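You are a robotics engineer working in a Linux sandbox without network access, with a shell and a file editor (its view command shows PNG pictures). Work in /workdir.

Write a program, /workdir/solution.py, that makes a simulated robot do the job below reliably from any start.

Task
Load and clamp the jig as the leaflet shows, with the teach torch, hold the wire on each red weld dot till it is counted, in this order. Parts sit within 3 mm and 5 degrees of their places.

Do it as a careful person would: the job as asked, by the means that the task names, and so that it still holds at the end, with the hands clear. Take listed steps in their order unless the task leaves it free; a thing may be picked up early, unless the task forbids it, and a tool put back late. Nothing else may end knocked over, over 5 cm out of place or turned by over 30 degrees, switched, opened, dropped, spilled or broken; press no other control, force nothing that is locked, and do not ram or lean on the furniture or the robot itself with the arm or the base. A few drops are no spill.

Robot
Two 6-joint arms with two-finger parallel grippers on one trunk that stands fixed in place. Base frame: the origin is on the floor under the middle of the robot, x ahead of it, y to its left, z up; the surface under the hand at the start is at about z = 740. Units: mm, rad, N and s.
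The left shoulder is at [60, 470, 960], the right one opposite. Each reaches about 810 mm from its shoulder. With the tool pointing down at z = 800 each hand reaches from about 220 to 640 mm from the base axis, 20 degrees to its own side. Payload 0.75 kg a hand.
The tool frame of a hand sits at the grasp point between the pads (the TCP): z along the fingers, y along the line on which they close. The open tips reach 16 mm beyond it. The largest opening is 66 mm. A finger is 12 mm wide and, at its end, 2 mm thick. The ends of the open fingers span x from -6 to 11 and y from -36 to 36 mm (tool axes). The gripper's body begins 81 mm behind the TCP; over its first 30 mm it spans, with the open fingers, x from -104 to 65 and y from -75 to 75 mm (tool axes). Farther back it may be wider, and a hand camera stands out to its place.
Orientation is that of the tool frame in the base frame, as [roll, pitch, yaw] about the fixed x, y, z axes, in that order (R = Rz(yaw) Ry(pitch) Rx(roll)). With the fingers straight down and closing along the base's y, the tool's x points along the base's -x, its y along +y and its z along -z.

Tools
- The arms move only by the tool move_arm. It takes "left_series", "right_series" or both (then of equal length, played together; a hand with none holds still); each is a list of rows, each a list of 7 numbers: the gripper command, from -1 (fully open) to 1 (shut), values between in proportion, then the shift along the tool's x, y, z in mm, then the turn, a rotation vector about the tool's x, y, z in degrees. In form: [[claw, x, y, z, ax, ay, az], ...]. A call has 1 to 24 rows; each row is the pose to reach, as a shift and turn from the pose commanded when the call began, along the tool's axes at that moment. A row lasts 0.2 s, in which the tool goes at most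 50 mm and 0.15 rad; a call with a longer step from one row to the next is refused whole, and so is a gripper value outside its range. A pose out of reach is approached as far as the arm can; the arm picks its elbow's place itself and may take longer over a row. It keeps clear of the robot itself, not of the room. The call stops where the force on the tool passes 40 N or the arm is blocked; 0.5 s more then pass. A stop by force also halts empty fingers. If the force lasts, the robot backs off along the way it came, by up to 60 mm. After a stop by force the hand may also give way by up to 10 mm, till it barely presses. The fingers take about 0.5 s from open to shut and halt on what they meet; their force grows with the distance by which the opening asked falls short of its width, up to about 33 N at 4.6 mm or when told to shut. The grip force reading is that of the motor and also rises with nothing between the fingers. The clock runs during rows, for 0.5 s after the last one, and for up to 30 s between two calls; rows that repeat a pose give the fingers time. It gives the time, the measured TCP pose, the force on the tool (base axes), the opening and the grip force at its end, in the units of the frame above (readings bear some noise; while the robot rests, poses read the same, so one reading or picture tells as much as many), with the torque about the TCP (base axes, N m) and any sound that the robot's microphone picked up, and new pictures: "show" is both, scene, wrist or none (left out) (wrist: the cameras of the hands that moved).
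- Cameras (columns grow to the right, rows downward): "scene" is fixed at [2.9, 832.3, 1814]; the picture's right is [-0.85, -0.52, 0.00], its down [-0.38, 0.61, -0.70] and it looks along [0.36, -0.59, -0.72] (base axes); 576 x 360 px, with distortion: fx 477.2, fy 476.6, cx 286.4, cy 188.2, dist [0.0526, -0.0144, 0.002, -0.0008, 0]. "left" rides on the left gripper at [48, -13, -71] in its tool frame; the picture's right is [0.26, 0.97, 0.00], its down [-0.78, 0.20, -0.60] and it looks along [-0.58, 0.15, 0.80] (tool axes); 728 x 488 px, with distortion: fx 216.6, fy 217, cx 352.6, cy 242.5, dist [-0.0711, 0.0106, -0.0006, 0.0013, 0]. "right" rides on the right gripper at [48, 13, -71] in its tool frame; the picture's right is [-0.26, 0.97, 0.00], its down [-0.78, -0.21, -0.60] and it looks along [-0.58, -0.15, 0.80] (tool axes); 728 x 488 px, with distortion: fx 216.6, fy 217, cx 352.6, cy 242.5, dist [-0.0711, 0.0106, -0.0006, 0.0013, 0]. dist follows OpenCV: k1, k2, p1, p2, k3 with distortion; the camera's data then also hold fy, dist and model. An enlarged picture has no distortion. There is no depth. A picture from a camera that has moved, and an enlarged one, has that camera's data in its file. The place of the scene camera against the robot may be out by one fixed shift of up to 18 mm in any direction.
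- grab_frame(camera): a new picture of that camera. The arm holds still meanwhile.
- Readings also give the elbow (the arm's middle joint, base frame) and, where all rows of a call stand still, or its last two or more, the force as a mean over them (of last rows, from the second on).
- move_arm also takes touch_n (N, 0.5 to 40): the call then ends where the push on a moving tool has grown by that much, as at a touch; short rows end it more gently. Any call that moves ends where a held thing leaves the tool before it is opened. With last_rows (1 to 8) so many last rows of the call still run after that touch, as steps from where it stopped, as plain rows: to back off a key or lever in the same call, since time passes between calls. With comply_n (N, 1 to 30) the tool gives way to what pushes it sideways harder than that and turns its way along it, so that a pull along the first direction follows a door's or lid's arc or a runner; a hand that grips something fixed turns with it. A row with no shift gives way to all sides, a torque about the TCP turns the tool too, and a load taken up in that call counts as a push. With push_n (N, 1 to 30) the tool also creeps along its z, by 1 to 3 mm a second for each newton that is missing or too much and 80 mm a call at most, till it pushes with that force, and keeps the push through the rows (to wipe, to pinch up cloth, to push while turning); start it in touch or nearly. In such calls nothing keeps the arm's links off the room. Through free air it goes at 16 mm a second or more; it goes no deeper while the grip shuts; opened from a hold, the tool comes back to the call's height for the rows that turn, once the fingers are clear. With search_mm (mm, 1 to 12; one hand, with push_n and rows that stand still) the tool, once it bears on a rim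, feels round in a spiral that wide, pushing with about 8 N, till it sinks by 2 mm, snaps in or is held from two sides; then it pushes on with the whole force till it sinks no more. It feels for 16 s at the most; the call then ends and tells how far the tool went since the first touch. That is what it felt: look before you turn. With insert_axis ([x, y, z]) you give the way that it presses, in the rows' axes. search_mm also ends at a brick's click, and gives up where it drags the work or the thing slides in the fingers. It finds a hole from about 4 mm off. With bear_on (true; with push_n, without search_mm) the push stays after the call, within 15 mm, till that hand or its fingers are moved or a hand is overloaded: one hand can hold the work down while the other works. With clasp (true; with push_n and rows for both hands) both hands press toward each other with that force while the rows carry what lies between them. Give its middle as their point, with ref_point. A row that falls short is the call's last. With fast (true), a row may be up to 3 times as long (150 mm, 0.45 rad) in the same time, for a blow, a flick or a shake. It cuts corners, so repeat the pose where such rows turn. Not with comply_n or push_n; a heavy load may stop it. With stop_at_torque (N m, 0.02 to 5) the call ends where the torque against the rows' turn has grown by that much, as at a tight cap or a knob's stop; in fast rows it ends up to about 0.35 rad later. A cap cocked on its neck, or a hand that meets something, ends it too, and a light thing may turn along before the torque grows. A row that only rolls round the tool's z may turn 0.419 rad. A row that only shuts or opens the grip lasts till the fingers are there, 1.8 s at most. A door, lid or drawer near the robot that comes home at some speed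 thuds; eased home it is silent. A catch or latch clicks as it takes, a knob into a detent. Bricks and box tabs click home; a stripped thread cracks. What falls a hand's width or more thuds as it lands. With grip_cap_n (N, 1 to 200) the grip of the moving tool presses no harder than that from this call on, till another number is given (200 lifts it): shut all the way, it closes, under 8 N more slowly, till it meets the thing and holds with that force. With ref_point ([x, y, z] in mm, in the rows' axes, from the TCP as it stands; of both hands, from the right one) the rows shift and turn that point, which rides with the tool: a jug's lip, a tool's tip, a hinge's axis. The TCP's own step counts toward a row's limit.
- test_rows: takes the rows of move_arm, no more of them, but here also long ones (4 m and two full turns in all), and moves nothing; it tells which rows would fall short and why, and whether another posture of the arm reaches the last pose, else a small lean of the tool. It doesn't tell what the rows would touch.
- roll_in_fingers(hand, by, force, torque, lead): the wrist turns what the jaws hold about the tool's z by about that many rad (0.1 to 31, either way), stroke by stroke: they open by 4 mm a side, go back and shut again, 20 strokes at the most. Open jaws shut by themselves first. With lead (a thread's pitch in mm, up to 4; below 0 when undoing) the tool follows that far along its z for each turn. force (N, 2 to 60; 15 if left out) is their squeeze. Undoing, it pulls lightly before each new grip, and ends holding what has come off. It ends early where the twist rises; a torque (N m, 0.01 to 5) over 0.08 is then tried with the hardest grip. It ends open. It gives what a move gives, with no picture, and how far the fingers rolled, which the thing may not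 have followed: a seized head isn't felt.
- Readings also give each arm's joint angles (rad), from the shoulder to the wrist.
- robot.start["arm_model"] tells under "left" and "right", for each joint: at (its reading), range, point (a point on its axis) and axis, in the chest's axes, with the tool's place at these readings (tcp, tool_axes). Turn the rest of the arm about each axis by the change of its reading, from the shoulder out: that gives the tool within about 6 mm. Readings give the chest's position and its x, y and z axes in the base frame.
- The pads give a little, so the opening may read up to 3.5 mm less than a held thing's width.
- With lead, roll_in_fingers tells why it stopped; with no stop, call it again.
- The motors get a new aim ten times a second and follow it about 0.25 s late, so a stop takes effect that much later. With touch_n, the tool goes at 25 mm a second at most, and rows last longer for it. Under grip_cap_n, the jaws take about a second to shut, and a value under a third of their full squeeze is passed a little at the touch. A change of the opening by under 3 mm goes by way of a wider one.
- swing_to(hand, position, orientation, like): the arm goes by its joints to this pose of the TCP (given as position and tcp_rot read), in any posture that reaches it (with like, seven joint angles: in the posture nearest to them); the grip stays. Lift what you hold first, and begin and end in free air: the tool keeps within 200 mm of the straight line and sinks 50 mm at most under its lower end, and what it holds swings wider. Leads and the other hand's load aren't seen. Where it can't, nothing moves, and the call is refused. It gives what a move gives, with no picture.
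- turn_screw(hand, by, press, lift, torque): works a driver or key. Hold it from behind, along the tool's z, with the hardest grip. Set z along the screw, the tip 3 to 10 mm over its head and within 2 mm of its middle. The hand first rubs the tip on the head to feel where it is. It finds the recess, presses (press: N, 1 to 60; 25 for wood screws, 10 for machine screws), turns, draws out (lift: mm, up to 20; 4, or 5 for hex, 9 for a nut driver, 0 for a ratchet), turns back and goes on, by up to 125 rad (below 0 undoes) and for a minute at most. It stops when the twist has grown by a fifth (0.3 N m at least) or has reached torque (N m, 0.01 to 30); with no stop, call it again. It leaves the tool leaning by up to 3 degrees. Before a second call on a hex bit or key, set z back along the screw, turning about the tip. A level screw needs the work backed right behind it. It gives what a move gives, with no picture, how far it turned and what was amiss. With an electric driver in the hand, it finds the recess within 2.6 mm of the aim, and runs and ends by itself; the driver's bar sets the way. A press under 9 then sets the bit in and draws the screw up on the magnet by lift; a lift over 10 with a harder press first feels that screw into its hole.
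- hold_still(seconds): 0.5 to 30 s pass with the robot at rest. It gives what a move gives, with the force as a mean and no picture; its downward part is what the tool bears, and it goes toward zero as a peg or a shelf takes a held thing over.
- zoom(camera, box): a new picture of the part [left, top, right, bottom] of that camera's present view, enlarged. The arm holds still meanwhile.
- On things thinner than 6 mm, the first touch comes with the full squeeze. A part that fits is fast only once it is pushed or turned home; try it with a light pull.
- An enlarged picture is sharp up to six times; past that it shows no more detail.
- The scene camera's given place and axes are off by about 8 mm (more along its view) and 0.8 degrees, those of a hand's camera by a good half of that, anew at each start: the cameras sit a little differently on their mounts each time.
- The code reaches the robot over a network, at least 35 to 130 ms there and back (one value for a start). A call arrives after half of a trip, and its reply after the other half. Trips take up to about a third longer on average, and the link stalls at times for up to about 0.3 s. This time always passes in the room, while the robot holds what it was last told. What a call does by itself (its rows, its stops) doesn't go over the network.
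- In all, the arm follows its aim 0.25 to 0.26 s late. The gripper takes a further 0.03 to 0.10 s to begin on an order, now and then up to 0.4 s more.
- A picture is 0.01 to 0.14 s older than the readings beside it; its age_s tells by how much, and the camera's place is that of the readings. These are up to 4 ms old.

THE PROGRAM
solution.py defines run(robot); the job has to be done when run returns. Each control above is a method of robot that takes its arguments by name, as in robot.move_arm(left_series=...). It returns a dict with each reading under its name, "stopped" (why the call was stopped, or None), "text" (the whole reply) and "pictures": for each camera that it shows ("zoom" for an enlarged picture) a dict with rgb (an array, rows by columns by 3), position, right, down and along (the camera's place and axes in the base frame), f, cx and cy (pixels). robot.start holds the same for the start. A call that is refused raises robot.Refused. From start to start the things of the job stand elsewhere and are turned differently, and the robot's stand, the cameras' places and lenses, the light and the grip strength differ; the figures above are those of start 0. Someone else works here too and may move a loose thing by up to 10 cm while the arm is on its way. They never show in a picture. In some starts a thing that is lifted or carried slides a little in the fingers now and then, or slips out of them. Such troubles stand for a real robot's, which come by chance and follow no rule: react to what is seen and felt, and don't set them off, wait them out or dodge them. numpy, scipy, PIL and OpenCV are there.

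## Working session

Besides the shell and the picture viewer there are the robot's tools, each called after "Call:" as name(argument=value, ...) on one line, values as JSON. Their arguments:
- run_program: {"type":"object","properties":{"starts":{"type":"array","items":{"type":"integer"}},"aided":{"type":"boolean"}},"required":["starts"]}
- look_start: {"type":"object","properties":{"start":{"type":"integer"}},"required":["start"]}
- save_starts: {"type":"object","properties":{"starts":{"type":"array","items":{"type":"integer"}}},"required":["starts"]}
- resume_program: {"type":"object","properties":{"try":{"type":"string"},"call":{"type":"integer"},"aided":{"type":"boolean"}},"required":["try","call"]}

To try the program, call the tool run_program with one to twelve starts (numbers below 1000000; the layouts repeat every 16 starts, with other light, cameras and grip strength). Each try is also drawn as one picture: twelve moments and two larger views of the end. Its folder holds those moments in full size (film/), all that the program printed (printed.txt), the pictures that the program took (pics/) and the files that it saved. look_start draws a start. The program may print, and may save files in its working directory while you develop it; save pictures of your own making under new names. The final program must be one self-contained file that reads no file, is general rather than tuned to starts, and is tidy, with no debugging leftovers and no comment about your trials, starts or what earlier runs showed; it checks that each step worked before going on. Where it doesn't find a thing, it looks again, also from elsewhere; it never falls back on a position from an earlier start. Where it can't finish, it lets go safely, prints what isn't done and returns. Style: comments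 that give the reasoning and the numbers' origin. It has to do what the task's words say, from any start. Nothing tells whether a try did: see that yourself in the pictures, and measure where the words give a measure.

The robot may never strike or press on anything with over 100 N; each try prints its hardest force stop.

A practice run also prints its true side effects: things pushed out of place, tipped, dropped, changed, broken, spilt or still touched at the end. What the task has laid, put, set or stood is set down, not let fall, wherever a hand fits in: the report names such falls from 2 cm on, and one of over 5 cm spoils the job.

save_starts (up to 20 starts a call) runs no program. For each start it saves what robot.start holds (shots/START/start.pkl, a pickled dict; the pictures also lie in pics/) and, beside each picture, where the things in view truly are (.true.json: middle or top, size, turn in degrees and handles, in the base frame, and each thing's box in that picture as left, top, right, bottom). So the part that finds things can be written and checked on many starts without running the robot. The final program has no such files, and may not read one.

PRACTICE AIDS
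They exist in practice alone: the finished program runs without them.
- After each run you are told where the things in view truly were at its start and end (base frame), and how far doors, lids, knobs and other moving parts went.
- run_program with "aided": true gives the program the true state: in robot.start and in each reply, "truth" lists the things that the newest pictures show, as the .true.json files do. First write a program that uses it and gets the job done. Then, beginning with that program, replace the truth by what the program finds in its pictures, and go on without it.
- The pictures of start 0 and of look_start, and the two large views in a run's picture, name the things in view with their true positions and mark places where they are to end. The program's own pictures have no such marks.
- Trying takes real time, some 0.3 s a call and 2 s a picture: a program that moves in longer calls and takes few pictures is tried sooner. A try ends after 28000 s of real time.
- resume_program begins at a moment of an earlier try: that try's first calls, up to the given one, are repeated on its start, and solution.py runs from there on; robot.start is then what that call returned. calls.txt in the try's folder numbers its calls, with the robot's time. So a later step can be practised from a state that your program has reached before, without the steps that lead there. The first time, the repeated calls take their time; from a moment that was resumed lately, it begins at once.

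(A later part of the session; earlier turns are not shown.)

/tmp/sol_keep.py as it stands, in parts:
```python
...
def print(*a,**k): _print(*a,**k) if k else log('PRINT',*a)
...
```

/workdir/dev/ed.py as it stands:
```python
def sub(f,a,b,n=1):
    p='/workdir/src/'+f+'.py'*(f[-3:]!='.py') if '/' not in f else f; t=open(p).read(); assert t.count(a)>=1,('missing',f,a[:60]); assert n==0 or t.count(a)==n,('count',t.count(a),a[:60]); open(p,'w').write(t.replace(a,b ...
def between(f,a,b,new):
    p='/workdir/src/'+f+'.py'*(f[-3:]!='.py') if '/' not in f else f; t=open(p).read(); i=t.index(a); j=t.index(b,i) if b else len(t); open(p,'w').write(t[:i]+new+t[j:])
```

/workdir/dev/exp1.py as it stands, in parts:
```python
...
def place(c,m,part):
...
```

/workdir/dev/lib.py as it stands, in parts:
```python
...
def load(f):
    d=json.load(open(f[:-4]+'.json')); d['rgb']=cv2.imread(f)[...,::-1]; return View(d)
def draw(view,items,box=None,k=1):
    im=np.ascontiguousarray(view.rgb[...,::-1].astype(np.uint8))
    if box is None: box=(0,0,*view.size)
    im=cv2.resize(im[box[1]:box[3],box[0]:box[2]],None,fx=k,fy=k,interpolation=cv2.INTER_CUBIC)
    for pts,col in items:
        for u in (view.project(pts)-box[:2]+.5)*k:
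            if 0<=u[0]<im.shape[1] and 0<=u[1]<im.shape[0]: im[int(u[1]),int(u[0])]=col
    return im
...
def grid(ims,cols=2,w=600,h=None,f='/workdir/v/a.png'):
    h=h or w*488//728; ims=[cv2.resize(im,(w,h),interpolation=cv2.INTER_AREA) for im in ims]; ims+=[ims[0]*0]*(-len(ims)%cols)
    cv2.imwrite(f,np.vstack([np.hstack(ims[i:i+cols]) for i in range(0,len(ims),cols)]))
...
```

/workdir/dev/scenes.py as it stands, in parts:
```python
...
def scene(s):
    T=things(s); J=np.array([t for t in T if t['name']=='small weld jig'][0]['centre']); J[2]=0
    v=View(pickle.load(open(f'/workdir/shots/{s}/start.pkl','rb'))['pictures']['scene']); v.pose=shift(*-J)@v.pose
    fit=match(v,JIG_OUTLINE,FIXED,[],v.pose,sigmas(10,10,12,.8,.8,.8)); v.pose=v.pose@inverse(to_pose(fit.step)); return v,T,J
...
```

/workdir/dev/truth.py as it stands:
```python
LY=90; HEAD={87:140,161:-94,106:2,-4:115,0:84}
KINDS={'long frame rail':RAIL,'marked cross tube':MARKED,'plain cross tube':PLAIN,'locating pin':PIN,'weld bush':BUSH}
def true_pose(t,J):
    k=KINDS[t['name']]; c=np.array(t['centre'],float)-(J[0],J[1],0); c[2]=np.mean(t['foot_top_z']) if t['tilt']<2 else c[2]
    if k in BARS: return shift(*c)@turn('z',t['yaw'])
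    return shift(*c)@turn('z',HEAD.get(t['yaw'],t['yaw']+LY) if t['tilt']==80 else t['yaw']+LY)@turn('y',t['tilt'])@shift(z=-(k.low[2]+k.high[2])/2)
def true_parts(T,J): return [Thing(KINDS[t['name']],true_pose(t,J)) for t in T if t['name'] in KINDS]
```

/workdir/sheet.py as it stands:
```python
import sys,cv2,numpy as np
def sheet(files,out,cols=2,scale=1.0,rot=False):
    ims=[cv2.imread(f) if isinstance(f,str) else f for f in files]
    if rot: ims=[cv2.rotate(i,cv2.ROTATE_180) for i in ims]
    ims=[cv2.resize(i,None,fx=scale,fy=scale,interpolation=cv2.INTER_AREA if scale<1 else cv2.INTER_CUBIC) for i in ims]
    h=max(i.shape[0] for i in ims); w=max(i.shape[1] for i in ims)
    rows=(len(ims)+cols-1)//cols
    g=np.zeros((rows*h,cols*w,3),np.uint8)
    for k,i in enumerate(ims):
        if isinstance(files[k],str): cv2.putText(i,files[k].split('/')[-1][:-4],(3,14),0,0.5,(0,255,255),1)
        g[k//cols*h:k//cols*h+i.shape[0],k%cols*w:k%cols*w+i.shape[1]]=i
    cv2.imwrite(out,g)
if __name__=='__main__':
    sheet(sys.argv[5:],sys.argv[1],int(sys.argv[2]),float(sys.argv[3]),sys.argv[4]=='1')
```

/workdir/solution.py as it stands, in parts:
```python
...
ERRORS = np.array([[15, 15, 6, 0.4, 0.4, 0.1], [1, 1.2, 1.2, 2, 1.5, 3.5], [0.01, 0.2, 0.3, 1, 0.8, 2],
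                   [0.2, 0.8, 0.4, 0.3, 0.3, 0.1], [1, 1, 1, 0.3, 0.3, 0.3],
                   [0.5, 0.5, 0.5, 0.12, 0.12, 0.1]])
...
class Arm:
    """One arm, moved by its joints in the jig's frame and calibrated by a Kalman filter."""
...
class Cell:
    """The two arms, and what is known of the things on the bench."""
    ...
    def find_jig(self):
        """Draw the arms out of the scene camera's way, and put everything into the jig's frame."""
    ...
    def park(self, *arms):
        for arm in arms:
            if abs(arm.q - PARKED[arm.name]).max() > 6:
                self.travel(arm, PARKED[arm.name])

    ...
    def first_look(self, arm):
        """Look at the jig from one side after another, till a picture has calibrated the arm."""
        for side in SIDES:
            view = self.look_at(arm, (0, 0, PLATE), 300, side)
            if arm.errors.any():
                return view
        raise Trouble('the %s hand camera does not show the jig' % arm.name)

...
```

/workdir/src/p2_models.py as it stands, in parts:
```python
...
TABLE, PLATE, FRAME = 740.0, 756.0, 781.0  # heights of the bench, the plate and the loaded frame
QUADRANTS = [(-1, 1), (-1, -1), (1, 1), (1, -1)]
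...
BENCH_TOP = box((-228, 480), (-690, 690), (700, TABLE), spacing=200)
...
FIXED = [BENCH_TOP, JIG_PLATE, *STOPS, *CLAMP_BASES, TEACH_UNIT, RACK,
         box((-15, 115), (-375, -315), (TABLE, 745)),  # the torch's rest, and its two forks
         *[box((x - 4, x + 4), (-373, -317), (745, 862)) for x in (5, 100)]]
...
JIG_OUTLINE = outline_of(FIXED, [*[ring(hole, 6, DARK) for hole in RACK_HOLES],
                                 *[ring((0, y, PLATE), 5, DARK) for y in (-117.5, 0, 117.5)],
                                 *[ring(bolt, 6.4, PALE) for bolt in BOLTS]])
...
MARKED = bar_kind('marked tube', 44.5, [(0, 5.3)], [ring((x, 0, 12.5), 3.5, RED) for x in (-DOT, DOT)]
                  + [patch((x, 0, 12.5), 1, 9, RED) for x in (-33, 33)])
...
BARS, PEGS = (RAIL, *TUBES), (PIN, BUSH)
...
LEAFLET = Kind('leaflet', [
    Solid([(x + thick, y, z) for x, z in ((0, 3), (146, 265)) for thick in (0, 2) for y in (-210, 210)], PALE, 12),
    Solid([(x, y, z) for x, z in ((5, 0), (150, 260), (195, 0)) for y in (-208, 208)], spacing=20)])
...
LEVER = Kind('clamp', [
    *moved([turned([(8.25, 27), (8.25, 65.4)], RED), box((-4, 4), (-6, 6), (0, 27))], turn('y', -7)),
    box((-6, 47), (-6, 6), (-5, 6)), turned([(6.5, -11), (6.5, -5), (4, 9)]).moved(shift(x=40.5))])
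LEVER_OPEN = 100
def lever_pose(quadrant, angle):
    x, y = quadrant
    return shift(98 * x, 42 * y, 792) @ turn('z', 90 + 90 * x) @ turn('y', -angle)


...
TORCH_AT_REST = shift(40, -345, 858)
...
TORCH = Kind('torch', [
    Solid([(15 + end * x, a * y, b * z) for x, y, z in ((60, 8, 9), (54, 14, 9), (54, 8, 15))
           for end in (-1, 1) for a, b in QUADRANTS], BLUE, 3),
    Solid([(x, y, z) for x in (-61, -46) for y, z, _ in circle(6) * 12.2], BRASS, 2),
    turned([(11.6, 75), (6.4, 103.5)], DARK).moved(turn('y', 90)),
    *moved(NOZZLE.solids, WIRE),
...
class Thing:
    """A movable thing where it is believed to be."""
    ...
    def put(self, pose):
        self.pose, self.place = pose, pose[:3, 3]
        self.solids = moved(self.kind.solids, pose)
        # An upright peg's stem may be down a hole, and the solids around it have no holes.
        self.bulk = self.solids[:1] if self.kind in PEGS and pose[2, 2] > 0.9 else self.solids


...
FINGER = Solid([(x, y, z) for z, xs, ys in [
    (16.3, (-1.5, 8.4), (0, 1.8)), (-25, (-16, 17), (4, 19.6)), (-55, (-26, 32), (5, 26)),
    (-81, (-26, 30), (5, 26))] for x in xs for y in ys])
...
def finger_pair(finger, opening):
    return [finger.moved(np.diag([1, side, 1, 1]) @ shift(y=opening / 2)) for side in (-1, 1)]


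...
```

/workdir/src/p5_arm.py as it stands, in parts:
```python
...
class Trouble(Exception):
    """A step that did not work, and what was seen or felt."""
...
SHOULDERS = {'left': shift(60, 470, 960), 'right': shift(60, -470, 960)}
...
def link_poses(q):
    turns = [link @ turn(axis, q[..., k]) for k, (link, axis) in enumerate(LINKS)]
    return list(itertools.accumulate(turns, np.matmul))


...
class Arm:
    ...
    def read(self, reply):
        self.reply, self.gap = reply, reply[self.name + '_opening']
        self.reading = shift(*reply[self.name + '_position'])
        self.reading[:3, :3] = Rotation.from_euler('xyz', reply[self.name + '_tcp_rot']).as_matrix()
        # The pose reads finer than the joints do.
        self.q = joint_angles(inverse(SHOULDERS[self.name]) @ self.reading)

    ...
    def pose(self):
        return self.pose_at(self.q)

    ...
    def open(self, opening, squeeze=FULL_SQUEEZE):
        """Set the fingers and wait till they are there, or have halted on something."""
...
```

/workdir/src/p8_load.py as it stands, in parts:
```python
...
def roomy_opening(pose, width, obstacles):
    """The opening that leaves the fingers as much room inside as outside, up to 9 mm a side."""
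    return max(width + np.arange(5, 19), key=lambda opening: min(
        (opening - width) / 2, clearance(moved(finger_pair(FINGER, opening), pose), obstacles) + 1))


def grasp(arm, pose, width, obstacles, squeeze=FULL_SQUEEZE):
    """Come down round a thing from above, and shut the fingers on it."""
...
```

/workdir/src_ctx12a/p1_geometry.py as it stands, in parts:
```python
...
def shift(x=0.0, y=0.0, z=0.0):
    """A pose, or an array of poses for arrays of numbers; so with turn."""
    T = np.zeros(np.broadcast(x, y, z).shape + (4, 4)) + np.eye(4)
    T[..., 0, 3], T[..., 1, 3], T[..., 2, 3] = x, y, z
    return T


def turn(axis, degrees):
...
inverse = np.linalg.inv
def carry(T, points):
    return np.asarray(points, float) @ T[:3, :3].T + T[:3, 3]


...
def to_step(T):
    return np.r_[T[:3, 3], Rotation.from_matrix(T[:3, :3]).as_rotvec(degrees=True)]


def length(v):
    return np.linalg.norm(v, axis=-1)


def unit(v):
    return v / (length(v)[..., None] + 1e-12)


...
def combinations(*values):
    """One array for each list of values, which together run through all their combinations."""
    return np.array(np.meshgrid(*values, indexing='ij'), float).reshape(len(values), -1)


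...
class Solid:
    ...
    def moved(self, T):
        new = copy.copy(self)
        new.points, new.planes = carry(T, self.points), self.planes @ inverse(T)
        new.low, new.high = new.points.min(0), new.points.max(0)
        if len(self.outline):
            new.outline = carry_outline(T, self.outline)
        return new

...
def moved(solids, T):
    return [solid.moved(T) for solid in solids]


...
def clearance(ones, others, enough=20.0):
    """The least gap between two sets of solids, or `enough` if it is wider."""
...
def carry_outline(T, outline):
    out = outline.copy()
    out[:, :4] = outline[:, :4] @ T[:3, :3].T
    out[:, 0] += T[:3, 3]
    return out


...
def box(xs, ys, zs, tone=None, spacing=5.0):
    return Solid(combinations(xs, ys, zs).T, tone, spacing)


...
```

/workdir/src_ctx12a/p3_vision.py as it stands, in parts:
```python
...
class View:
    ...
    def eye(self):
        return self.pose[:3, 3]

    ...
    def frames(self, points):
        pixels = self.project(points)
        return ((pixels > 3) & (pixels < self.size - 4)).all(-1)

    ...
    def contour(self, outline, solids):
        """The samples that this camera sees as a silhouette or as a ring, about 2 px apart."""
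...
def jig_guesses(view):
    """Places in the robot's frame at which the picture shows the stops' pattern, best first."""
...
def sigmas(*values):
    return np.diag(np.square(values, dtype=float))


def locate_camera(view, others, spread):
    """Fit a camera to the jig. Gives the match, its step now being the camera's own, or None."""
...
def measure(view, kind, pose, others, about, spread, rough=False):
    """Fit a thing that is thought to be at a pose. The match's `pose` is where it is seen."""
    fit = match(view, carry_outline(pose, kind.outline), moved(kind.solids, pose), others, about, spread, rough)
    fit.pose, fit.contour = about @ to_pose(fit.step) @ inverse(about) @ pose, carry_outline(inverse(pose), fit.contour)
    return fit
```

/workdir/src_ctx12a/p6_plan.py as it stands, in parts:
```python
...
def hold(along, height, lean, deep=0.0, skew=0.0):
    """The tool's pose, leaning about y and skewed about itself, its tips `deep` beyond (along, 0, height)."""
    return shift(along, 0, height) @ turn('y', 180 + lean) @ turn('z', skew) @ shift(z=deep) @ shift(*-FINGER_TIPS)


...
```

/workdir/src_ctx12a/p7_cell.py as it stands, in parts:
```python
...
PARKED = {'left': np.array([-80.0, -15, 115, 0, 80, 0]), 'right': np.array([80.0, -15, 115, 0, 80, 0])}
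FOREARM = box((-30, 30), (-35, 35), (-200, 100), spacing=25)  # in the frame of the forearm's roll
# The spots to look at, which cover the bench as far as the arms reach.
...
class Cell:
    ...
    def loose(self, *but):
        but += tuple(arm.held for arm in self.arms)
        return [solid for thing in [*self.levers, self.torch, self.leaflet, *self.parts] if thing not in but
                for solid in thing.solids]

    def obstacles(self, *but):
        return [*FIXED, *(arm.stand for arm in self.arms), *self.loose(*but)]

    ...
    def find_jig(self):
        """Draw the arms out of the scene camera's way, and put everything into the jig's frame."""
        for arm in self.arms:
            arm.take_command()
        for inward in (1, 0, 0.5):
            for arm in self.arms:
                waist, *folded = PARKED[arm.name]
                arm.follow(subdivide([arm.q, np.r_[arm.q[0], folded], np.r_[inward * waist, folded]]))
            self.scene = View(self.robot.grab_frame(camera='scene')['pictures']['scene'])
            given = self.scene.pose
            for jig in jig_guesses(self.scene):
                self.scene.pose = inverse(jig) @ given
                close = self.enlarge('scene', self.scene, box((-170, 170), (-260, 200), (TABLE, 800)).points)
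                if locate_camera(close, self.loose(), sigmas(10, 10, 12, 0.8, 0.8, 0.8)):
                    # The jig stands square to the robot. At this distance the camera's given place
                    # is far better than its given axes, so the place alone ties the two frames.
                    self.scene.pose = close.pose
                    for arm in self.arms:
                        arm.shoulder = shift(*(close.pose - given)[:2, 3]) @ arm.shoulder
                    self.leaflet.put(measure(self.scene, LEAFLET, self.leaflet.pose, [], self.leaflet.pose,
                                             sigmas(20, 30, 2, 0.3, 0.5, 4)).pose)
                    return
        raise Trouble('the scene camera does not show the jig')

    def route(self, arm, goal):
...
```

View /workdir/v/a.png

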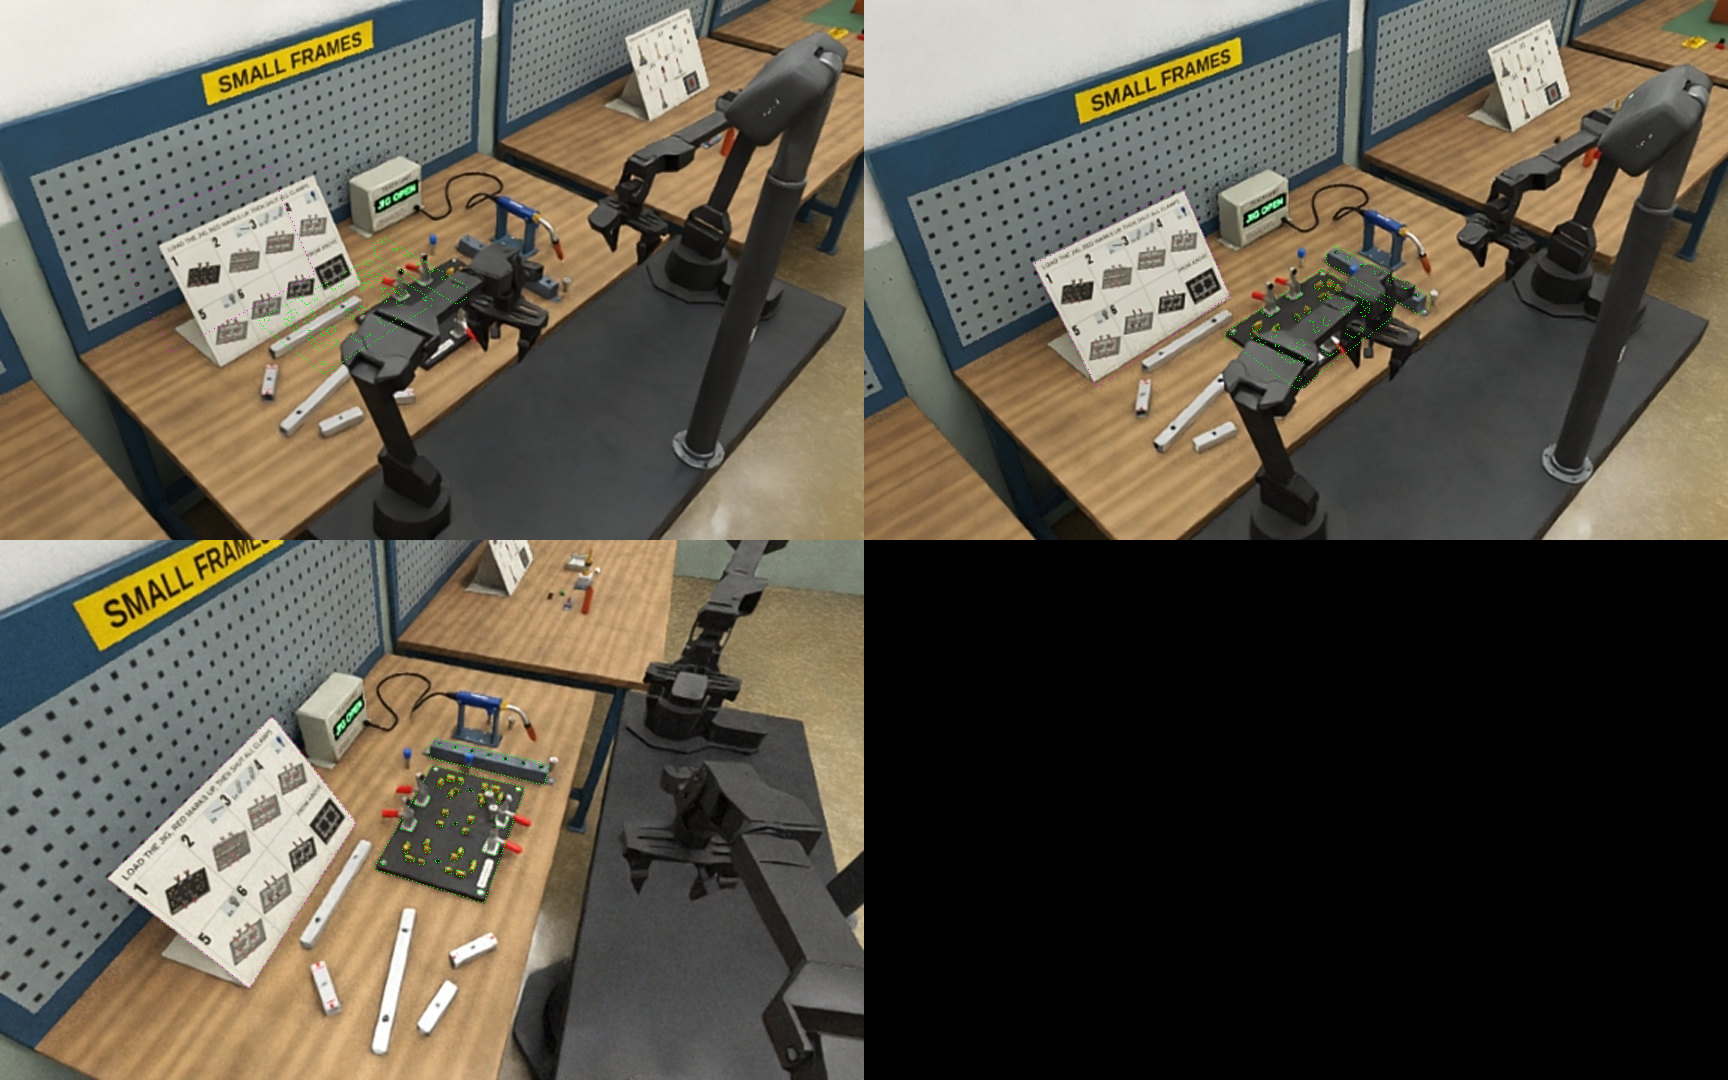

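```bash
cd /workdir/dev; export OMP_NUM_THREADS=1 OPENBLAS_NUM_THREADS=1; cat > leaf4.py <<'EOF'
from lib import *
def leaf(run):
    d='/workdir/runs/%s/pics/'%run; key=lambda f:int(f.split('/')[-1].split('_')[0])
    first=min(key(f) for f in glob.glob(d+'*_left.png')+glob.glob(d+'*_right.png') if key(f)>0)
    S=[f for f in sorted(glob.glob(d+'*_scene.png'),key=key) if key(f)<first][-1]; Z=[f for f in sorted(glob.glob(d+'*_zoom.png'),key=key) if key(S)<key(f)<first]
    sc=load(S); given=sc.pose; jig=jig_guesses(sc)[len(Z)-1]; cl=load(Z[-1]); cl.pose=inverse(jig)@given
    th=[Thing(LEVER, lever_pose(q, LEVER_OPEN)) for q in QUADRANTS]+[Thing(TORCH, TORCH_AT_REST),Thing(LEAFLET, shift(245, 205, TABLE))]
    f=locate_camera(cl,sum([t.solids for t in th],[]),sigmas(10, 10, 12, 0.8, 0.8, 0.8)); sc.pose=cl.pose; P=th[-1].pose
    m=measure(sc, LEAFLET, P, [], P, sigmas(20, 30, 2, 0.3, 0.5, 4)); return sc,m,f,key(S)
if __name__=='__main__':
  for r in sorted(glob.glob('/workdir/runs/02[03456]_start*')+glob.glob('/workdir/runs/01[789]_start*'),key=lambda r:int(r.split('start')[-1])%16):
    run=r.split('/')[-1]
    try: sc,m,f,k=leaf(run)
    except Exception as e: print(run,'x',e); continue
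    print(int(run.split('start')[-1])%16,run,k,to_step(m.pose)[[0,1,5]].round(1),'leaf %.2f'%m.share,'jig %.2f'%(f.share if f else -1),sc.eye.round())
EOF
python leaf4.py
```

```text
0 023_start160 18 [222.1 278.3   0.3] leaf 0.69 jig 0.62 [-957. 1045. 1965.]
0 026_start208 18 [221.5 278.6   0.3] leaf 0.69 jig 0.59 [-978. 1026. 1921.]
0 018_start128 8 [220.5 278.1   0.4] leaf 0.96 jig 0.86 [-212.  712. 1567.]
1 024_start161 9 [242.5 171.9   0.3] leaf 0.95 jig 0.84 [ -562. -1222.  2038.]
1 025_start209 8 [241.6 168.8   0.2] leaf 0.97 jig 0.85 [-200.  671. 1644.]
1 019_start145 9 [242.3 168.    0.2] leaf 0.95 jig 0.82 [-380. 1072. 1729.]
1 018_start129 8 [242.1 168.7   0.2] leaf 0.95 jig 0.85 [-319.  713. 1572.]
1 017_start113 9 [243.2 172.2   0.3] leaf 0.96 jig 0.84 [ -656. -1110.  2058.]
2 026_start210 6 [255.  198.4  -0.6] leaf 0.97 jig 0.86 [-240.  750. 1435.]
2 020_start130 6 [254.8 198.9  -0.5] leaf 0.96 jig 0.86 [-411.  628. 1976.]
2 023_start130 6 [254.8 198.9  -0.5] leaf 0.96 jig 0.85 [-411.  629. 1976.]
2 017_start114 6 [256.6 202.   -0.5] leaf 0.96 jig 0.86 [-321. -743. 1419.]
3 023_start147 7 [232.3 256.    1.2] leaf 0.97 jig 0.74 [-541.  979. 1546.]
3 019_start131 7 [230.3 257.4   1.2] leaf 0.96 jig 0.89 [-551.  540. 1934.]
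3 017_start115 7 [231.7 255.7   1.2] leaf 0.97 jig 0.85 [-230.  749. 1425.]
4 024_start164 9 [273.7 238.2   1.6] leaf 0.96 jig 0.81 [-251. -611. 1528.]
4 025_start212 8 [274.3 239.    1.7] leaf 0.95 jig 0.81 [-283. -672. 1439.]
4 018_start116 8 [273.4 235.7   1.5] leaf 0.96 jig 0.80 [-767. 1003. 2023.]
4 019_start132 8 [273.1 234.6   1.7] leaf 0.96 jig 0.80 [-158.  655. 1568.]
5 023_start149 7 [261.1 194.1   3.2] leaf 0.97 jig 0.82 [ -325. -1063.  1627.]
5 026_start213 6 [261.4 193.7   3.3] leaf 0.96 jig 0.84 [-295. -695. 1542.]
5 018_start117 8 [260.7 191.2   3. ] leaf 0.96 jig 0.58 [-871.  998. 2025.]
5 019_start133 8 [260.3 190.5   3.1] leaf 0.97 jig 0.86 [-378.  766. 1929.]
5 017_start101 8 [261.4 192.6   3.2] leaf 0.96 jig 0.83 [-565. -640. 1949.]
6 024_start166 9 [223.6 173.6  -4. ] leaf 0.95 jig 0.77 [-139.  883. 1398.]
6 020_start134 9 [223.5 174.8  -4. ] leaf 0.94 jig 0.82 [-162.  757. 1540.]
6 025_start214 9 [223.8 173.9  -4.1] leaf 0.94 jig 0.81 [-269. 1058. 1736.]
7 023_start151 6 [233.4 252.9  10.1] leaf 0.96 jig 0.83 [-178. -484. 1701.]
8 025_start200 6 [234.1 190.   -2.4] leaf 0.97 jig 0.87 [-513.  702. 1949.]
8 019_start136 8 [234.5 188.7  -2.3] leaf 0.96 jig 0.85 [-222.  771. 1503.]
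9 020_start137 9 [227.  226.1   3.1] leaf 0.94 jig 0.80 [ -708. -1242.  1770.]
9 025_start201 8 [226.4 224.5   3.2] leaf 0.96 jig 0.83 [ -703. -1188.  1905.]
9 024_start169 9 [225.3 222.7   2.9] leaf 0.96 jig 0.69 [-955.  956. 2114.]
9 017_start105 9 [225.4 222.9   2.7] leaf 0.96 jig 0.67 [-966.  949. 2104.]
9 018_start121 8 [226.  223.9   3.1] leaf 0.95 jig 0.85 [-425. -331. 1696.]
10 023_start154 7 [253.9 143.3   2.6] leaf 0.97 jig 0.86 [-367.  709. 1457.]
10 026_start202 7 [253.9 142.6   2.6] leaf 0.95 jig 0.80 [-184.  817. 1362.]
10 020_start138 6 [254.4 142.6   2.6] leaf 0.96 jig 0.82 [-187.  798. 1399.]
10 017_start106 7 [254.4 142.9   2.6] leaf 0.96 jig 0.84 [-445. 1003. 1593.]
10 018_start122 6 [254.1 142.7   2.7] leaf 0.97 jig 0.87 [-273.  648. 1548.]
11 020_start139 9 [233.6 192.7  -0.4] leaf 0.96 jig 0.87 [-558.  701. 1920.]
11 025_start203 9 [234.9 195.3  -0.4] leaf 0.95 jig 0.85 [-497. -932. 1669.]
11 024_start171 9 [233.5 192.7  -0.5] leaf 0.96 jig 0.85 [-392.  551. 1638.]
12 024_start172 8 [234.2 210.4  -3.3] leaf 0.96 jig 0.79 [-310.  836. 1503.]
12 025_start204 8 [234.2 208.8  -3.3] leaf 0.95 jig 0.78 [-414. 1529. 1755.]
12 019_start140 9 [233.5 208.9  -3.3] leaf 0.95 jig 0.75 [-127.  935. 1383.]
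13 024_start173 6 [268.7 147.6   1.7] leaf 0.96 jig 0.84 [-210.  737. 1467.]
13 026_start205 6 [269.2 147.    1.7] leaf 0.95 jig 0.88 [-470. 1283. 1906.]
13 019_start141 6 [269.4 146.3   1.7] leaf 0.96 jig 0.84 [-294. 1058. 1596.]
14 026_start206 7 [279.2 156.8   0.1] leaf 0.96 jig 0.84 [-173.  637. 1598.]
14 020_start142 6 [279.  157.1  -0. ] leaf 0.96 jig 0.84 [-418.  793. 1874.]
14 017_start110 6 [279.4 158.3   0.1] leaf 0.96 jig 0.88 [-483. -415. 1685.]
14 018_start126 7 [279.3 156.8   0. ] leaf 0.96 jig 0.87 [-409.  923. 1762.]
15 026_start207 8 [243.5 148.6   3. ] leaf 0.96 jig 0.84 [ -701. -1001.  2121.]
15 020_start143 8 [242.2 146.7   2.8] leaf 0.94 jig 0.84 [-516.  944. 1821.]
15 023_start143 8 [242.2 146.6   2.7] leaf 0.94 jig 0.84 [-516.  944. 1821.]
```

```bash
cd /workdir/dev; export OMP_NUM_THREADS=1 OPENBLAS_NUM_THREADS=1; cat > leaf5.py <<'EOF'
from leaf4 import *
ims=[]
for run in ('026_start208','023_start160','018_start117','024_start169'):
    sc,m,f,k=leaf(run)
    ims.append(draw(sc,[(carry_outline(m.pose,m.contour)[:,0],(255,0,255)),(sc.contour(JIG_OUTLINE,FIXED)[:,0],(0,255,0))],k=1.5))
grid(ims,2,864,540)
EOF
python leaf5.py; ls ../shots | wc -l
```

```text
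26
```

View /workdir/v/a.png

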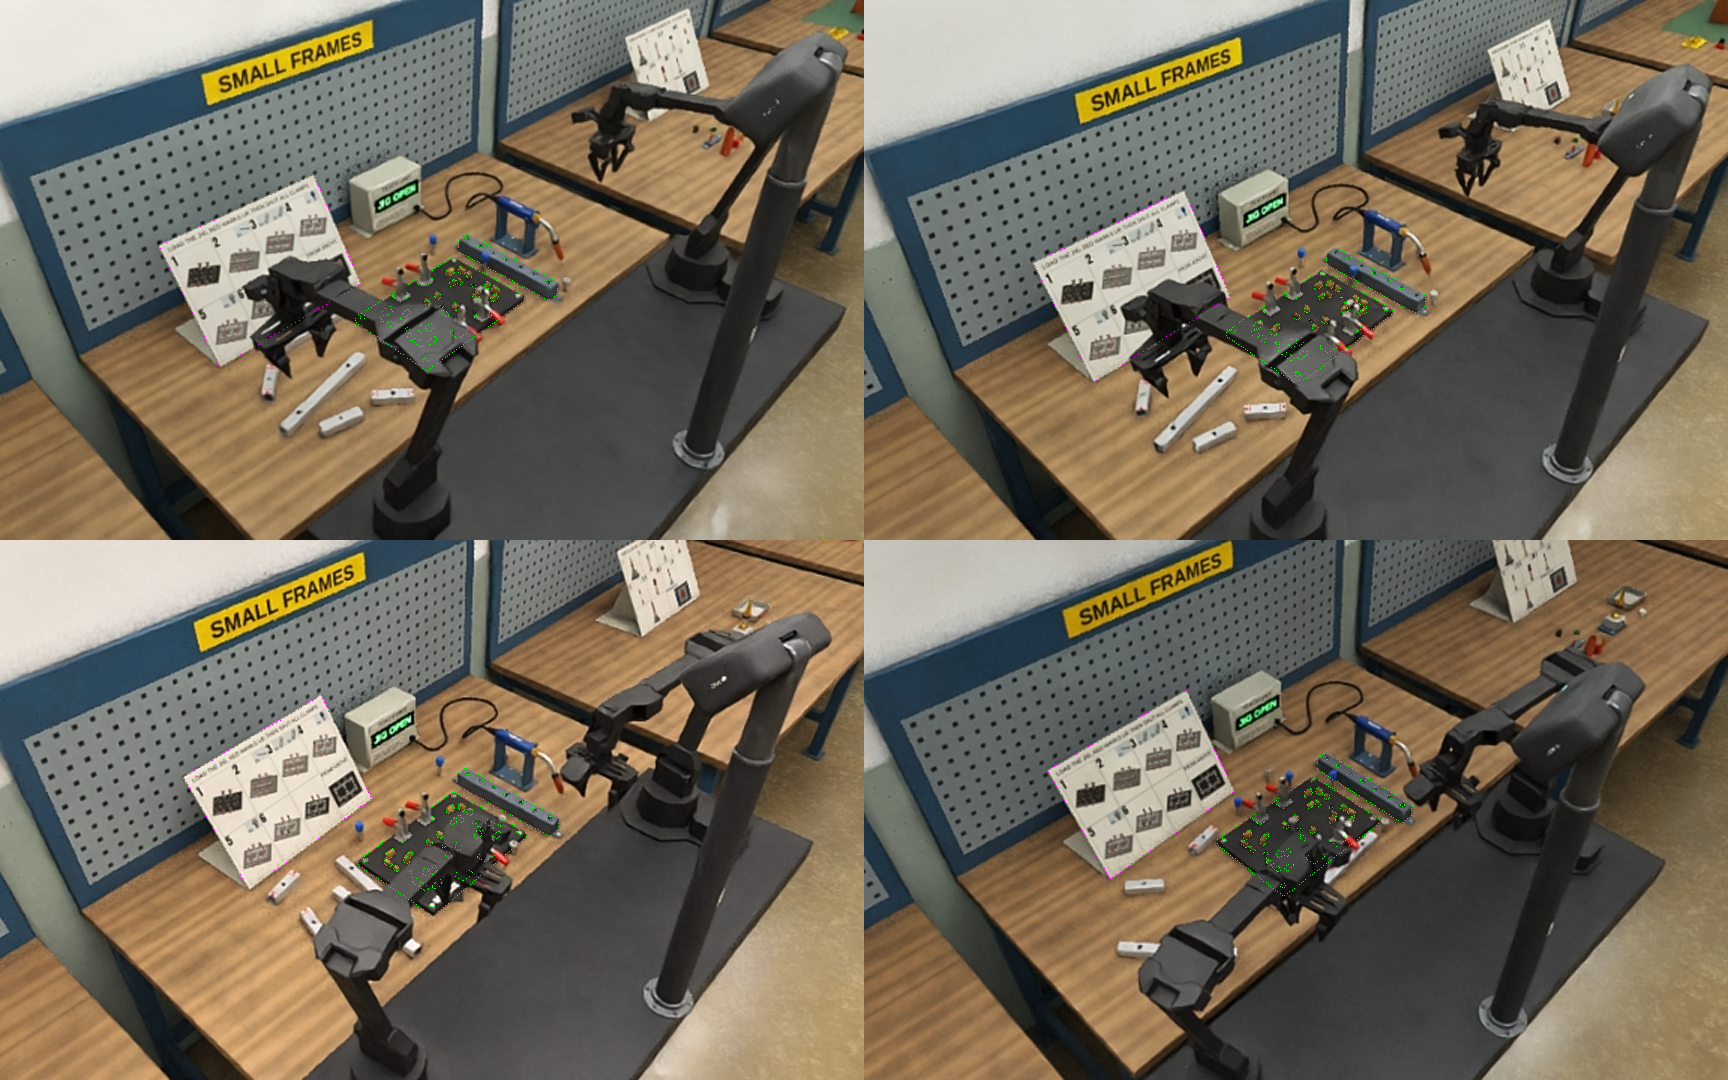

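```bash
cd /workdir/dev; export OMP_NUM_THREADS=1 OPENBLAS_NUM_THREADS=1; cat > shy.py <<'EOF'
from lib import *
rng=np.random.default_rng(0)
P=JIG_OUTLINE[::25,0]
def balls(name,q):
    L=[SHOULDERS[name]@T for T in link_poses(np.array(q,float))]; s,e,w,t=[L[k][:3,3] for k in (0,2,4,5)]
    out=[(s+(e-s)*u,40) for u in np.linspace(0,1,8)]+[(e+(w-e)*u,60 if u<.45 else 40) for u in np.linspace(0,1,9)]+[(w+(t-w)*u,r) for u,r in ((.25,50),(.5,80),(.8,40))]
    return out
def hidden(eye,jig,inward,back,pts):
    h=np.zeros(len(pts),bool); d=unit(pts+jig-eye)
    for name in SHOULDERS:
        q=PARKED[name]*(inward,1,1,1,1,1)+back*np.array([0,-35,30,0,-35,0])
        for c,r in balls(name,q): h|=length(np.cross(c-eye,d))<r
    return h.mean()
opts=[(1,0),(0,0),(.5,0),(0,1),(1,1),(.5,1)]
LP=carry(shift(230,250,TABLE),LEAFLET.outline[::20,0])
print(opts)
for eye,jig in (((-978,1026,1921),(466,-22,0)),((-957,1045,1965),(466,-22,0))):
    print([round(hidden(np.add(eye,jig),np.array(jig),*o,P),2) for o in opts],[round(hidden(np.add(eye,jig),np.array(jig),*o,LP),2) for o in opts])
H=[]
for _ in range(600):
    jig=np.array([rng.uniform(400,500),rng.uniform(-70,70),0]); az,el,d=rng.uniform(25,80),rng.uniform(30,50),rng.uniform(1000,2000)
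    eye=jig+(0,0,760)+d*np.array([-np.cos(np.radians(el))*np.cos(np.radians(az)),np.cos(np.radians(el))*np.sin(np.radians(az)),np.sin(np.radians(el))])
    H.append([hidden(eye,jig,*o,P) for o in opts])
H=np.array(H)
for S in ([0],[0,1,2],[0,3],[0,4],[0,5],[0,3,4],[0,1,3],[0,1,4],[0,1,3,4],[0,1,2,3,4,5]):
    print([opts[i] for i in S],(H[:,S].min(1)>.3).mean().round(3),H[:,S].min(1).max().round(2))
EOF
python shy.py; cat build; grep -n "grasp(" ../src/*
```

```text
[(1, 0), (0, 0), (0.5, 0), (0, 1), (1, 1), (0.5, 1)]
[np.float64(0.96), np.float64(0.48), np.float64(0.41), np.float64(0.19), np.float64(0.3), np.float64(0.39)] [np.float64(0.0), np.float64(0.38), np.float64(0.23), np.float64(0.08), np.float64(0.0), np.float64(0.0)]
[np.float64(0.93), np.float64(0.45), np.float64(0.42), np.float64(0.19), np.float64(0.26), np.float64(0.38)] [np.float64(0.0), np.float64(0.31), np.float64(0.08), np.float64(0.0), np.float64(0.0), np.float64(0.0)]
[(1, 0)] 0.513 1.0
[(1, 0), (0, 0), (0.5, 0)] 0.212 0.86
[(1, 0), (0, 1)] 0.192 0.91
[(1, 0), (1, 1)] 0.283 0.91
[(1, 0), (0.5, 1)] 0.21 0.84
[(1, 0), (0, 1), (1, 1)] 0.175 0.91
[(1, 0), (0, 0), (0, 1)] 0.148 0.84
[(1, 0), (0, 0), (1, 1)] 0.155 0.88
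[(1, 0), (0, 0), (0, 1), (1, 1)] 0.132 0.84
[(1, 0), (0, 0), (0.5, 0), (0, 1), (1, 1), (0.5, 1)] 0.128 0.84
#!/bin/sh
cd /workdir; if [ -z "$1" ]; then cat src/p*.py > solution.py; else cat src/p*.py dev/harness.py dev/truth.py dev/spy.py dev/$1.py > solution.py; fi
../src/p8_load.py:101:def grasp(arm, pose, width, obstacles, squeeze=FULL_SQUEEZE):
../src/p8_load.py:147:    grasp(arm, tool, move.width, obstacles)
../src/p9_clamps.py:70:    grasp(arm, tools[0], width, cell.obstacles(lever), 14)
../src/pa_torch.py:85:    grasp(arm, torch.pose @ grip, 28, cell.obstacles(torch))
```

```bash
cd /workdir/dev; export OMP_NUM_THREADS=1 OPENBLAS_NUM_THREADS=1; python - <<'EOF'
src=open('shy.py').read().split('opts=')[0]; exec(src)
opts=[(1,0),(0,0),(.5,0),(0,1),(1,1),(.5,1),(-.5,0),(-.5,1),(-1,0),(-1,1)]
H=[]
for _ in range(500):
    jig=np.array([rng.uniform(400,500),rng.uniform(-70,70),0]); az,el,d=rng.uniform(38,62),rng.uniform(36,46),rng.uniform(1600,2000)
    eye=jig+(0,0,760)+d*np.array([-np.cos(np.radians(el))*np.cos(np.radians(az)),np.cos(np.radians(el))*np.sin(np.radians(az)),np.sin(np.radians(el))])
    H.append([hidden(eye,jig,*o,P) for o in opts])
H=np.array(H)
print('now',[(H[:,:3].min(1)>t).mean() for t in (.3,.45)])
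for n in (1,2,3):
  for S in sorted(itertools.combinations(range(1,len(opts)),n),key=lambda S:(H[:,[0,*S]].min(1)**2).mean())[:5]:
    S=[0,*S]; print([opts[i] for i in S],[(H[:,S].min(1)>t).mean().round(3) for t in (.3,.45)],H[:,S].min(1).max().round(2))
EOF
```

```text
now [np.float64(0.58), np.float64(0.212)]
[(1, 0), (0, 1)] [np.float64(0.354), np.float64(0.088)] 0.62
[(1, 0), (-0.5, 1)] [np.float64(0.298), np.float64(0.164)] 0.78
[(1, 0), (0.5, 1)] [np.float64(0.54), np.float64(0.134)] 0.64
[(1, 0), (1, 1)] [np.float64(0.422), np.float64(0.228)] 0.78
[(1, 0), (0.5, 0)] [np.float64(0.63), np.float64(0.244)] 0.68
[(1, 0), (0.5, 0), (-0.5, 1)] [np.float64(0.226), np.float64(0.048)] 0.61
[(1, 0), (0, 1), (-0.5, 1)] [np.float64(0.234), np.float64(0.076)] 0.62
[(1, 0), (0, 0), (-0.5, 1)] [np.float64(0.236), np.float64(0.082)] 0.65
[(1, 0), (0.5, 1), (-0.5, 1)] [np.float64(0.256), np.float64(0.074)] 0.64
[(1, 0), (0, 1), (1, 1)] [np.float64(0.276), np.float64(0.076)] 0.62
[(1, 0), (0.5, 0), (0, 1), (-0.5, 1)] [np.float64(0.208), np.float64(0.026)] 0.58
[(1, 0), (0, 0), (0, 1), (-0.5, 1)] [np.float64(0.214), np.float64(0.036)] 0.58
[(1, 0), (0, 1), (-0.5, 0), (-0.5, 1)] [np.float64(0.216), np.float64(0.048)] 0.58
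[(1, 0), (0.5, 0), (-0.5, 1), (-1, 1)] [np.float64(0.216), np.float64(0.048)] 0.61
[(1, 0), (0, 1), (-0.5, 1), (-1, 0)] [np.float64(0.216), np.float64(0.054)] 0.62
```

View /workdir/runs/026_start208/pics/000_scene.png

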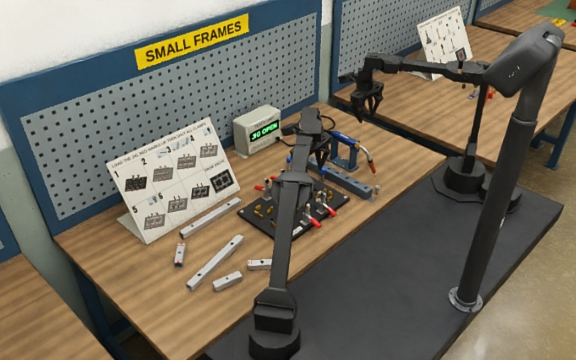

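```bash
cd /workdir/dev; export OMP_NUM_THREADS=1 OPENBLAS_NUM_THREADS=1; cp -r ../src ../src_025; python - <<'EOF'
from ed import *
sub('p7_cell',"""FOREARM = box(""","""LEAN_BACK = np.array([0, -35, 30, 0, -35, 0])  # lowers a parked forearm, which may hide the jig from behind
FOREARM = box(""")
sub('p7_cell',"""        for inward in (1, 0, 0.5):
            for arm in self.arms:
                waist, *folded = PARKED[arm.name]
""","""        for inward, back in ((1, 0), (0, 1), (-0.5, 1), (0, 0), (0.5, 0)):
            for arm in self.arms:
                waist, *folded = PARKED[arm.name] + back * LEAN_BACK
""")
sub('p7_cell',"""                if locate_camera(close, self.loose(), sigmas(10, 10, 12, 0.8, 0.8, 0.8)):
                    # The jig stands square to the robot. At this distance the camera's given place
                    # is far better than its given axes, so the place alone ties the two frames.
                    self.scene.pose = close.pose
                    for arm in self.arms:
                        arm.shoulder = shift(*(close.pose - given)[:2, 3]) @ arm.shoulder
                    self.leaflet.put(measure(self.scene, LEAFLET, self.leaflet.pose, [], self.leaflet.pose,
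                                             sigmas(20, 30, 2, 0.3, 0.5, 4)).pose)
                    return
        raise Trouble('the scene camera does not show the jig')
""","""                located = locate_camera(close, self.loose(), sigmas(10, 10, 12, 0.8, 0.8, 0.8))
                self.scene.pose = close.pose
                if located and self.find_leaflet():
                    # The jig stands square to the robot. At this distance the camera's given place
                    # is far better than its given axes, so the place alone ties the two frames.
                    for arm in self.arms:
                        arm.shoulder = shift(*(close.pose - given)[:2, 3]) @ arm.shoulder
                    return
        raise Trouble('the scene camera does not show the jig and the leaflet')

    def find_leaflet(self):
        \"\"\"Place the leaflet, which the hands have to keep off. False if the scene picture does not show it.\"\"\"
        guesses = shift(*combinations((-25, 0, 25), (-60, -20, 20, 60))) @ self.leaflet.pose
        fit = max((measure(self.scene, LEAFLET, pose, [], pose, sigmas(10, 15, 2, 0.3, 0.5, 4)) for pose in guesses),
                  key=lambda fit: fit.evidence)
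        if fit.share > 0.5:
            self.leaflet.put(fit.pose)
        return fit.share > 0.5
""")
sub('p8_load',"""    grasp(arm, tool, move.width, obstacles)
""","""    # Fingers that come at a bar as if it lay rolled have to get past its corners as well.
    grasp(arm, tool, move.width, cell.obstacles() if part.kind in BARS else obstacles)
""")
EOF
cat > op.py <<'EOF'
from lib import *
t=Thing(MARKED,shift(0,300,TABLE+12.5))
for lean in (0,28,48):
  for roll in (0,10,18,26):
    tool=shift(z=roll/8)@t.pose@turn('x',roll)@hold(0,-3,lean)
    a,b=roomy_opening(tool,25,[BENCH_TOP]),roomy_opening(tool,25,[BENCH_TOP]+t.solids)
    f=lambda o:(round(min(clearance(moved(finger_pair(FINGER,o),shift(z=z)@tool),t.solids) for z in range(0,26,2)),1),round(clearance(moved(finger_pair(FINGER,o),tool),[BENCH_TOP]),1))
    print(lean,roll,a,*f(a),'|',b,*f(b))
EOF
python op.py; tail -32 ../src/pa_torch.py; cat full.py; ls *.py
```

```text
0 0 43 8.6 9.2 | 43 8.6 9.2
0 10 41 6.1 6.9 | 43 6.8 6.8
0 18 39 4.0 5.6 | 43 5.4 5.0
0 26 37 2.5 4.7 | 39 2.7 4.2
28 0 41 7.6 6.9 | 41 7.6 6.9
28 10 37 4.1 5.0 | 39 4.9 4.8
28 18 35 2.1 4.0 | 38 3.3 3.5
28 26 34 0.3 3.3 | 39 2.1 2.2
48 0 39 6.7 5.6 | 39 6.7 5.6
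48 10 35 3.2 3.9 | 37 4.2 3.7
48 18 33 1.1 3.1 | 37 2.6 2.5
48 26 32 -1.2 2.5 | 38 1.5 1.2
                return return_torch(cell, arm)
            except Trouble as error:
                if tries == 2 or not arm.held:
                    raise
                print('Trying again: %s.' % error)


def clear_hands(cell):
    recover(cell)
    cell.park(*cell.arms)


def succeeds(step, cell):
    try:
        step(cell)
        return True
    except Exception as error:  # whatever has gone wrong, the hands still have to let go safely
        print('Stopped: %s.' % error)
        return False


def run(robot):
    cell = Cell(robot)
    steps = [(Cell.find_jig, 'finding the jig'), (load_jig, 'loading the jig'),
             (shut_clamps, 'shutting the clamps'), (teach_dots, 'teaching the weld dots')]
    while steps and succeeds(steps[0][0], cell):
        steps.pop(0)
    # These are done however far the job has got.
    steps += [step for step in ((tidy_up, 'putting the torch back'), (clear_hands, 'taking the hands clear'))
              if not succeeds(step[0], cell)]
    print('Not done: %s.' % ', '.join(name for _, name in steps) if steps
          else 'The jig is loaded and clamped, and all four dots are counted.')
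def _wire(old,c,a):
    g=old(c,a); log(' wire',(inverse(a.grip)@WIRE)[:3,3],(inverse(g)@WIRE)[:3,3],'%.2f/%d'%(STATE['last'].share,len(STATE['last'].contour))); return g
wrap(globals(),'grip_at_wire',_wire)
def _count(old,c,cam,v):
    a=c.arms[1]; r=old(c,cam,v)
    log(' count',cam[0],r,*([(a.load_pose@WIRE)[:3,3]-DOTS[length(DOTS-(a.load_pose@WIRE)[:3,3]).argmin()]] if a.held else [])); return r
def _rest(old,c,a):
    try: return old(c,a)
    finally: log('TORCH seen',STATE['cal'],'%.2f'%STATE['last'].share,STATE['last'].step,tt())
def _ptorch(old,a,o): g,P=old(a,o); log('TORCH',to_step(g),[(heading(p[:3,0]).round(),tilt((p@WIRE)[:3,2]).round()) for p in P]); return g,P
def _load(old,c):
    if not STATE['again']: return old(c)
    c.parts=[Thing(k,p) for k,p in SLOTS]
    for p in c.parts: p.done=True
for _n,_f in (('seen_count',_count),('see_torch_at_rest',_rest),('plan_torch',_ptorch),('load_jig',_load)): wrap(globals(),_n,_f)
_run=run
def run(robot):
    robot=Spy(robot); STATE['again']=(resumed(robot) and SKIP_LOAD) or 'L' not in STATE.get('mode','L'); J=[t['centre'] for t in STATE['truth'] if t['name']=='small weld jig']
    if J: STATE['J']=np.array(J[0])
    STATE['limit']=6600; attempt(_run,robot); log('END',STATE['t'],np.bincount(STATE.get('nudges',[0])),round(time.process_time()),__import__('resource').getrusage(0).ru_maxrss//1000,'MB')
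SKIP_LOAD=True
b_cal.py
b_disp.py
b_ends.py
b_face.py
b_false.py
b_first.py
b_grip.py
b_id.py
b_jig.py
b_ly.py
b_scene.py
b_stand.py
b_sus.py
b_torch.py
b_wire.py
base.py
cam.py
cover.py
drops.py
e.py
e1.py
e2.py
e3.py
e4.py
e5.py
ed.py
ends.py
exp1.py
exp1_run.py
exp2_run.py
exp3_run.py
exp4_run.py
exp5_run.py
fitarm.py
fitbench.py
fiterrors.py
fitfinger.py
fitjig.py
fitlever.py
fittorch.py
fr.py
full.py
harness.py
j.py
layouts.py
leaf2.py
leaf3.py
leaf4.py
leaf5.py
lib.py
lying.py
meas.py
mock.py
moves.py
op.py
poses.py
r1.py
r2.py
r2m.py
r3.py
r4.py
r5.py
r6.py
r7.py
r8.py
r9.py
scenes.py
shy.py
spy.py
t.py
t3.py
t4.py
t4b.py
t5.py
t6.py
t_drop.py
t_route.py
tmp.py
tmp2.py
truth.py
x.py
```

```bash
cd /workdir/dev; export OMP_NUM_THREADS=1 OPENBLAS_NUM_THREADS=1; ./build; cat >> ../solution.py <<'EOF'


def run(robot):
    global locate_camera
    cell = Cell(robot); real = locate_camera; S = dict(n=-1, k=0, scene=None)
    send = Arm.send
    def spy(a, aims, **o):
        ok = send(a, aims, **o)
        if not ok or 'short' in a.reply['text']: print('  STOP', a.name, a.q.round(), a.reply['stopped'], a.reply['text'][:200])
        return ok
    Arm.send = spy
    def forced(view, others, spread):
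        fit = real(view, others, spread)
        if S['scene'] is not cell.scene: S['scene'] = cell.scene; S['n'] += 1
        print('posture', S['n'], [a.q.round() for a in cell.arms], fit and round(fit.share, 2))
        return fit if S['n'] >= S['k'] else None
    for k in (1, 2, 4):
        S.update(n=-1, k=k); locate_camera = forced
        for a in cell.arms: a.shoulder = SHOULDERS[a.name]; a.errors, a.spread = np.zeros(ERRORS.size), sigmas(*ERRORS.ravel())
        cell.leaflet = Thing(LEAFLET, shift(245, 205, TABLE))
        try: cell.find_jig()
        except Trouble as e: print(e); return
        locate_camera = real
        print('FOUND', (SHOULDERS['left'] - cell.arms[0].shoulder)[:2, 3].round(1), cell.leaflet.place.round(1))
        for a in cell.arms:
            cell.first_look(a); print(' looked', a.name, a.q.round(), a.reply['time'])
        cell.park(*cell.arms)
EOF
python -c "import ast;ast.parse(open('/workdir/solution.py').read())"
```

```text
(no output)
```

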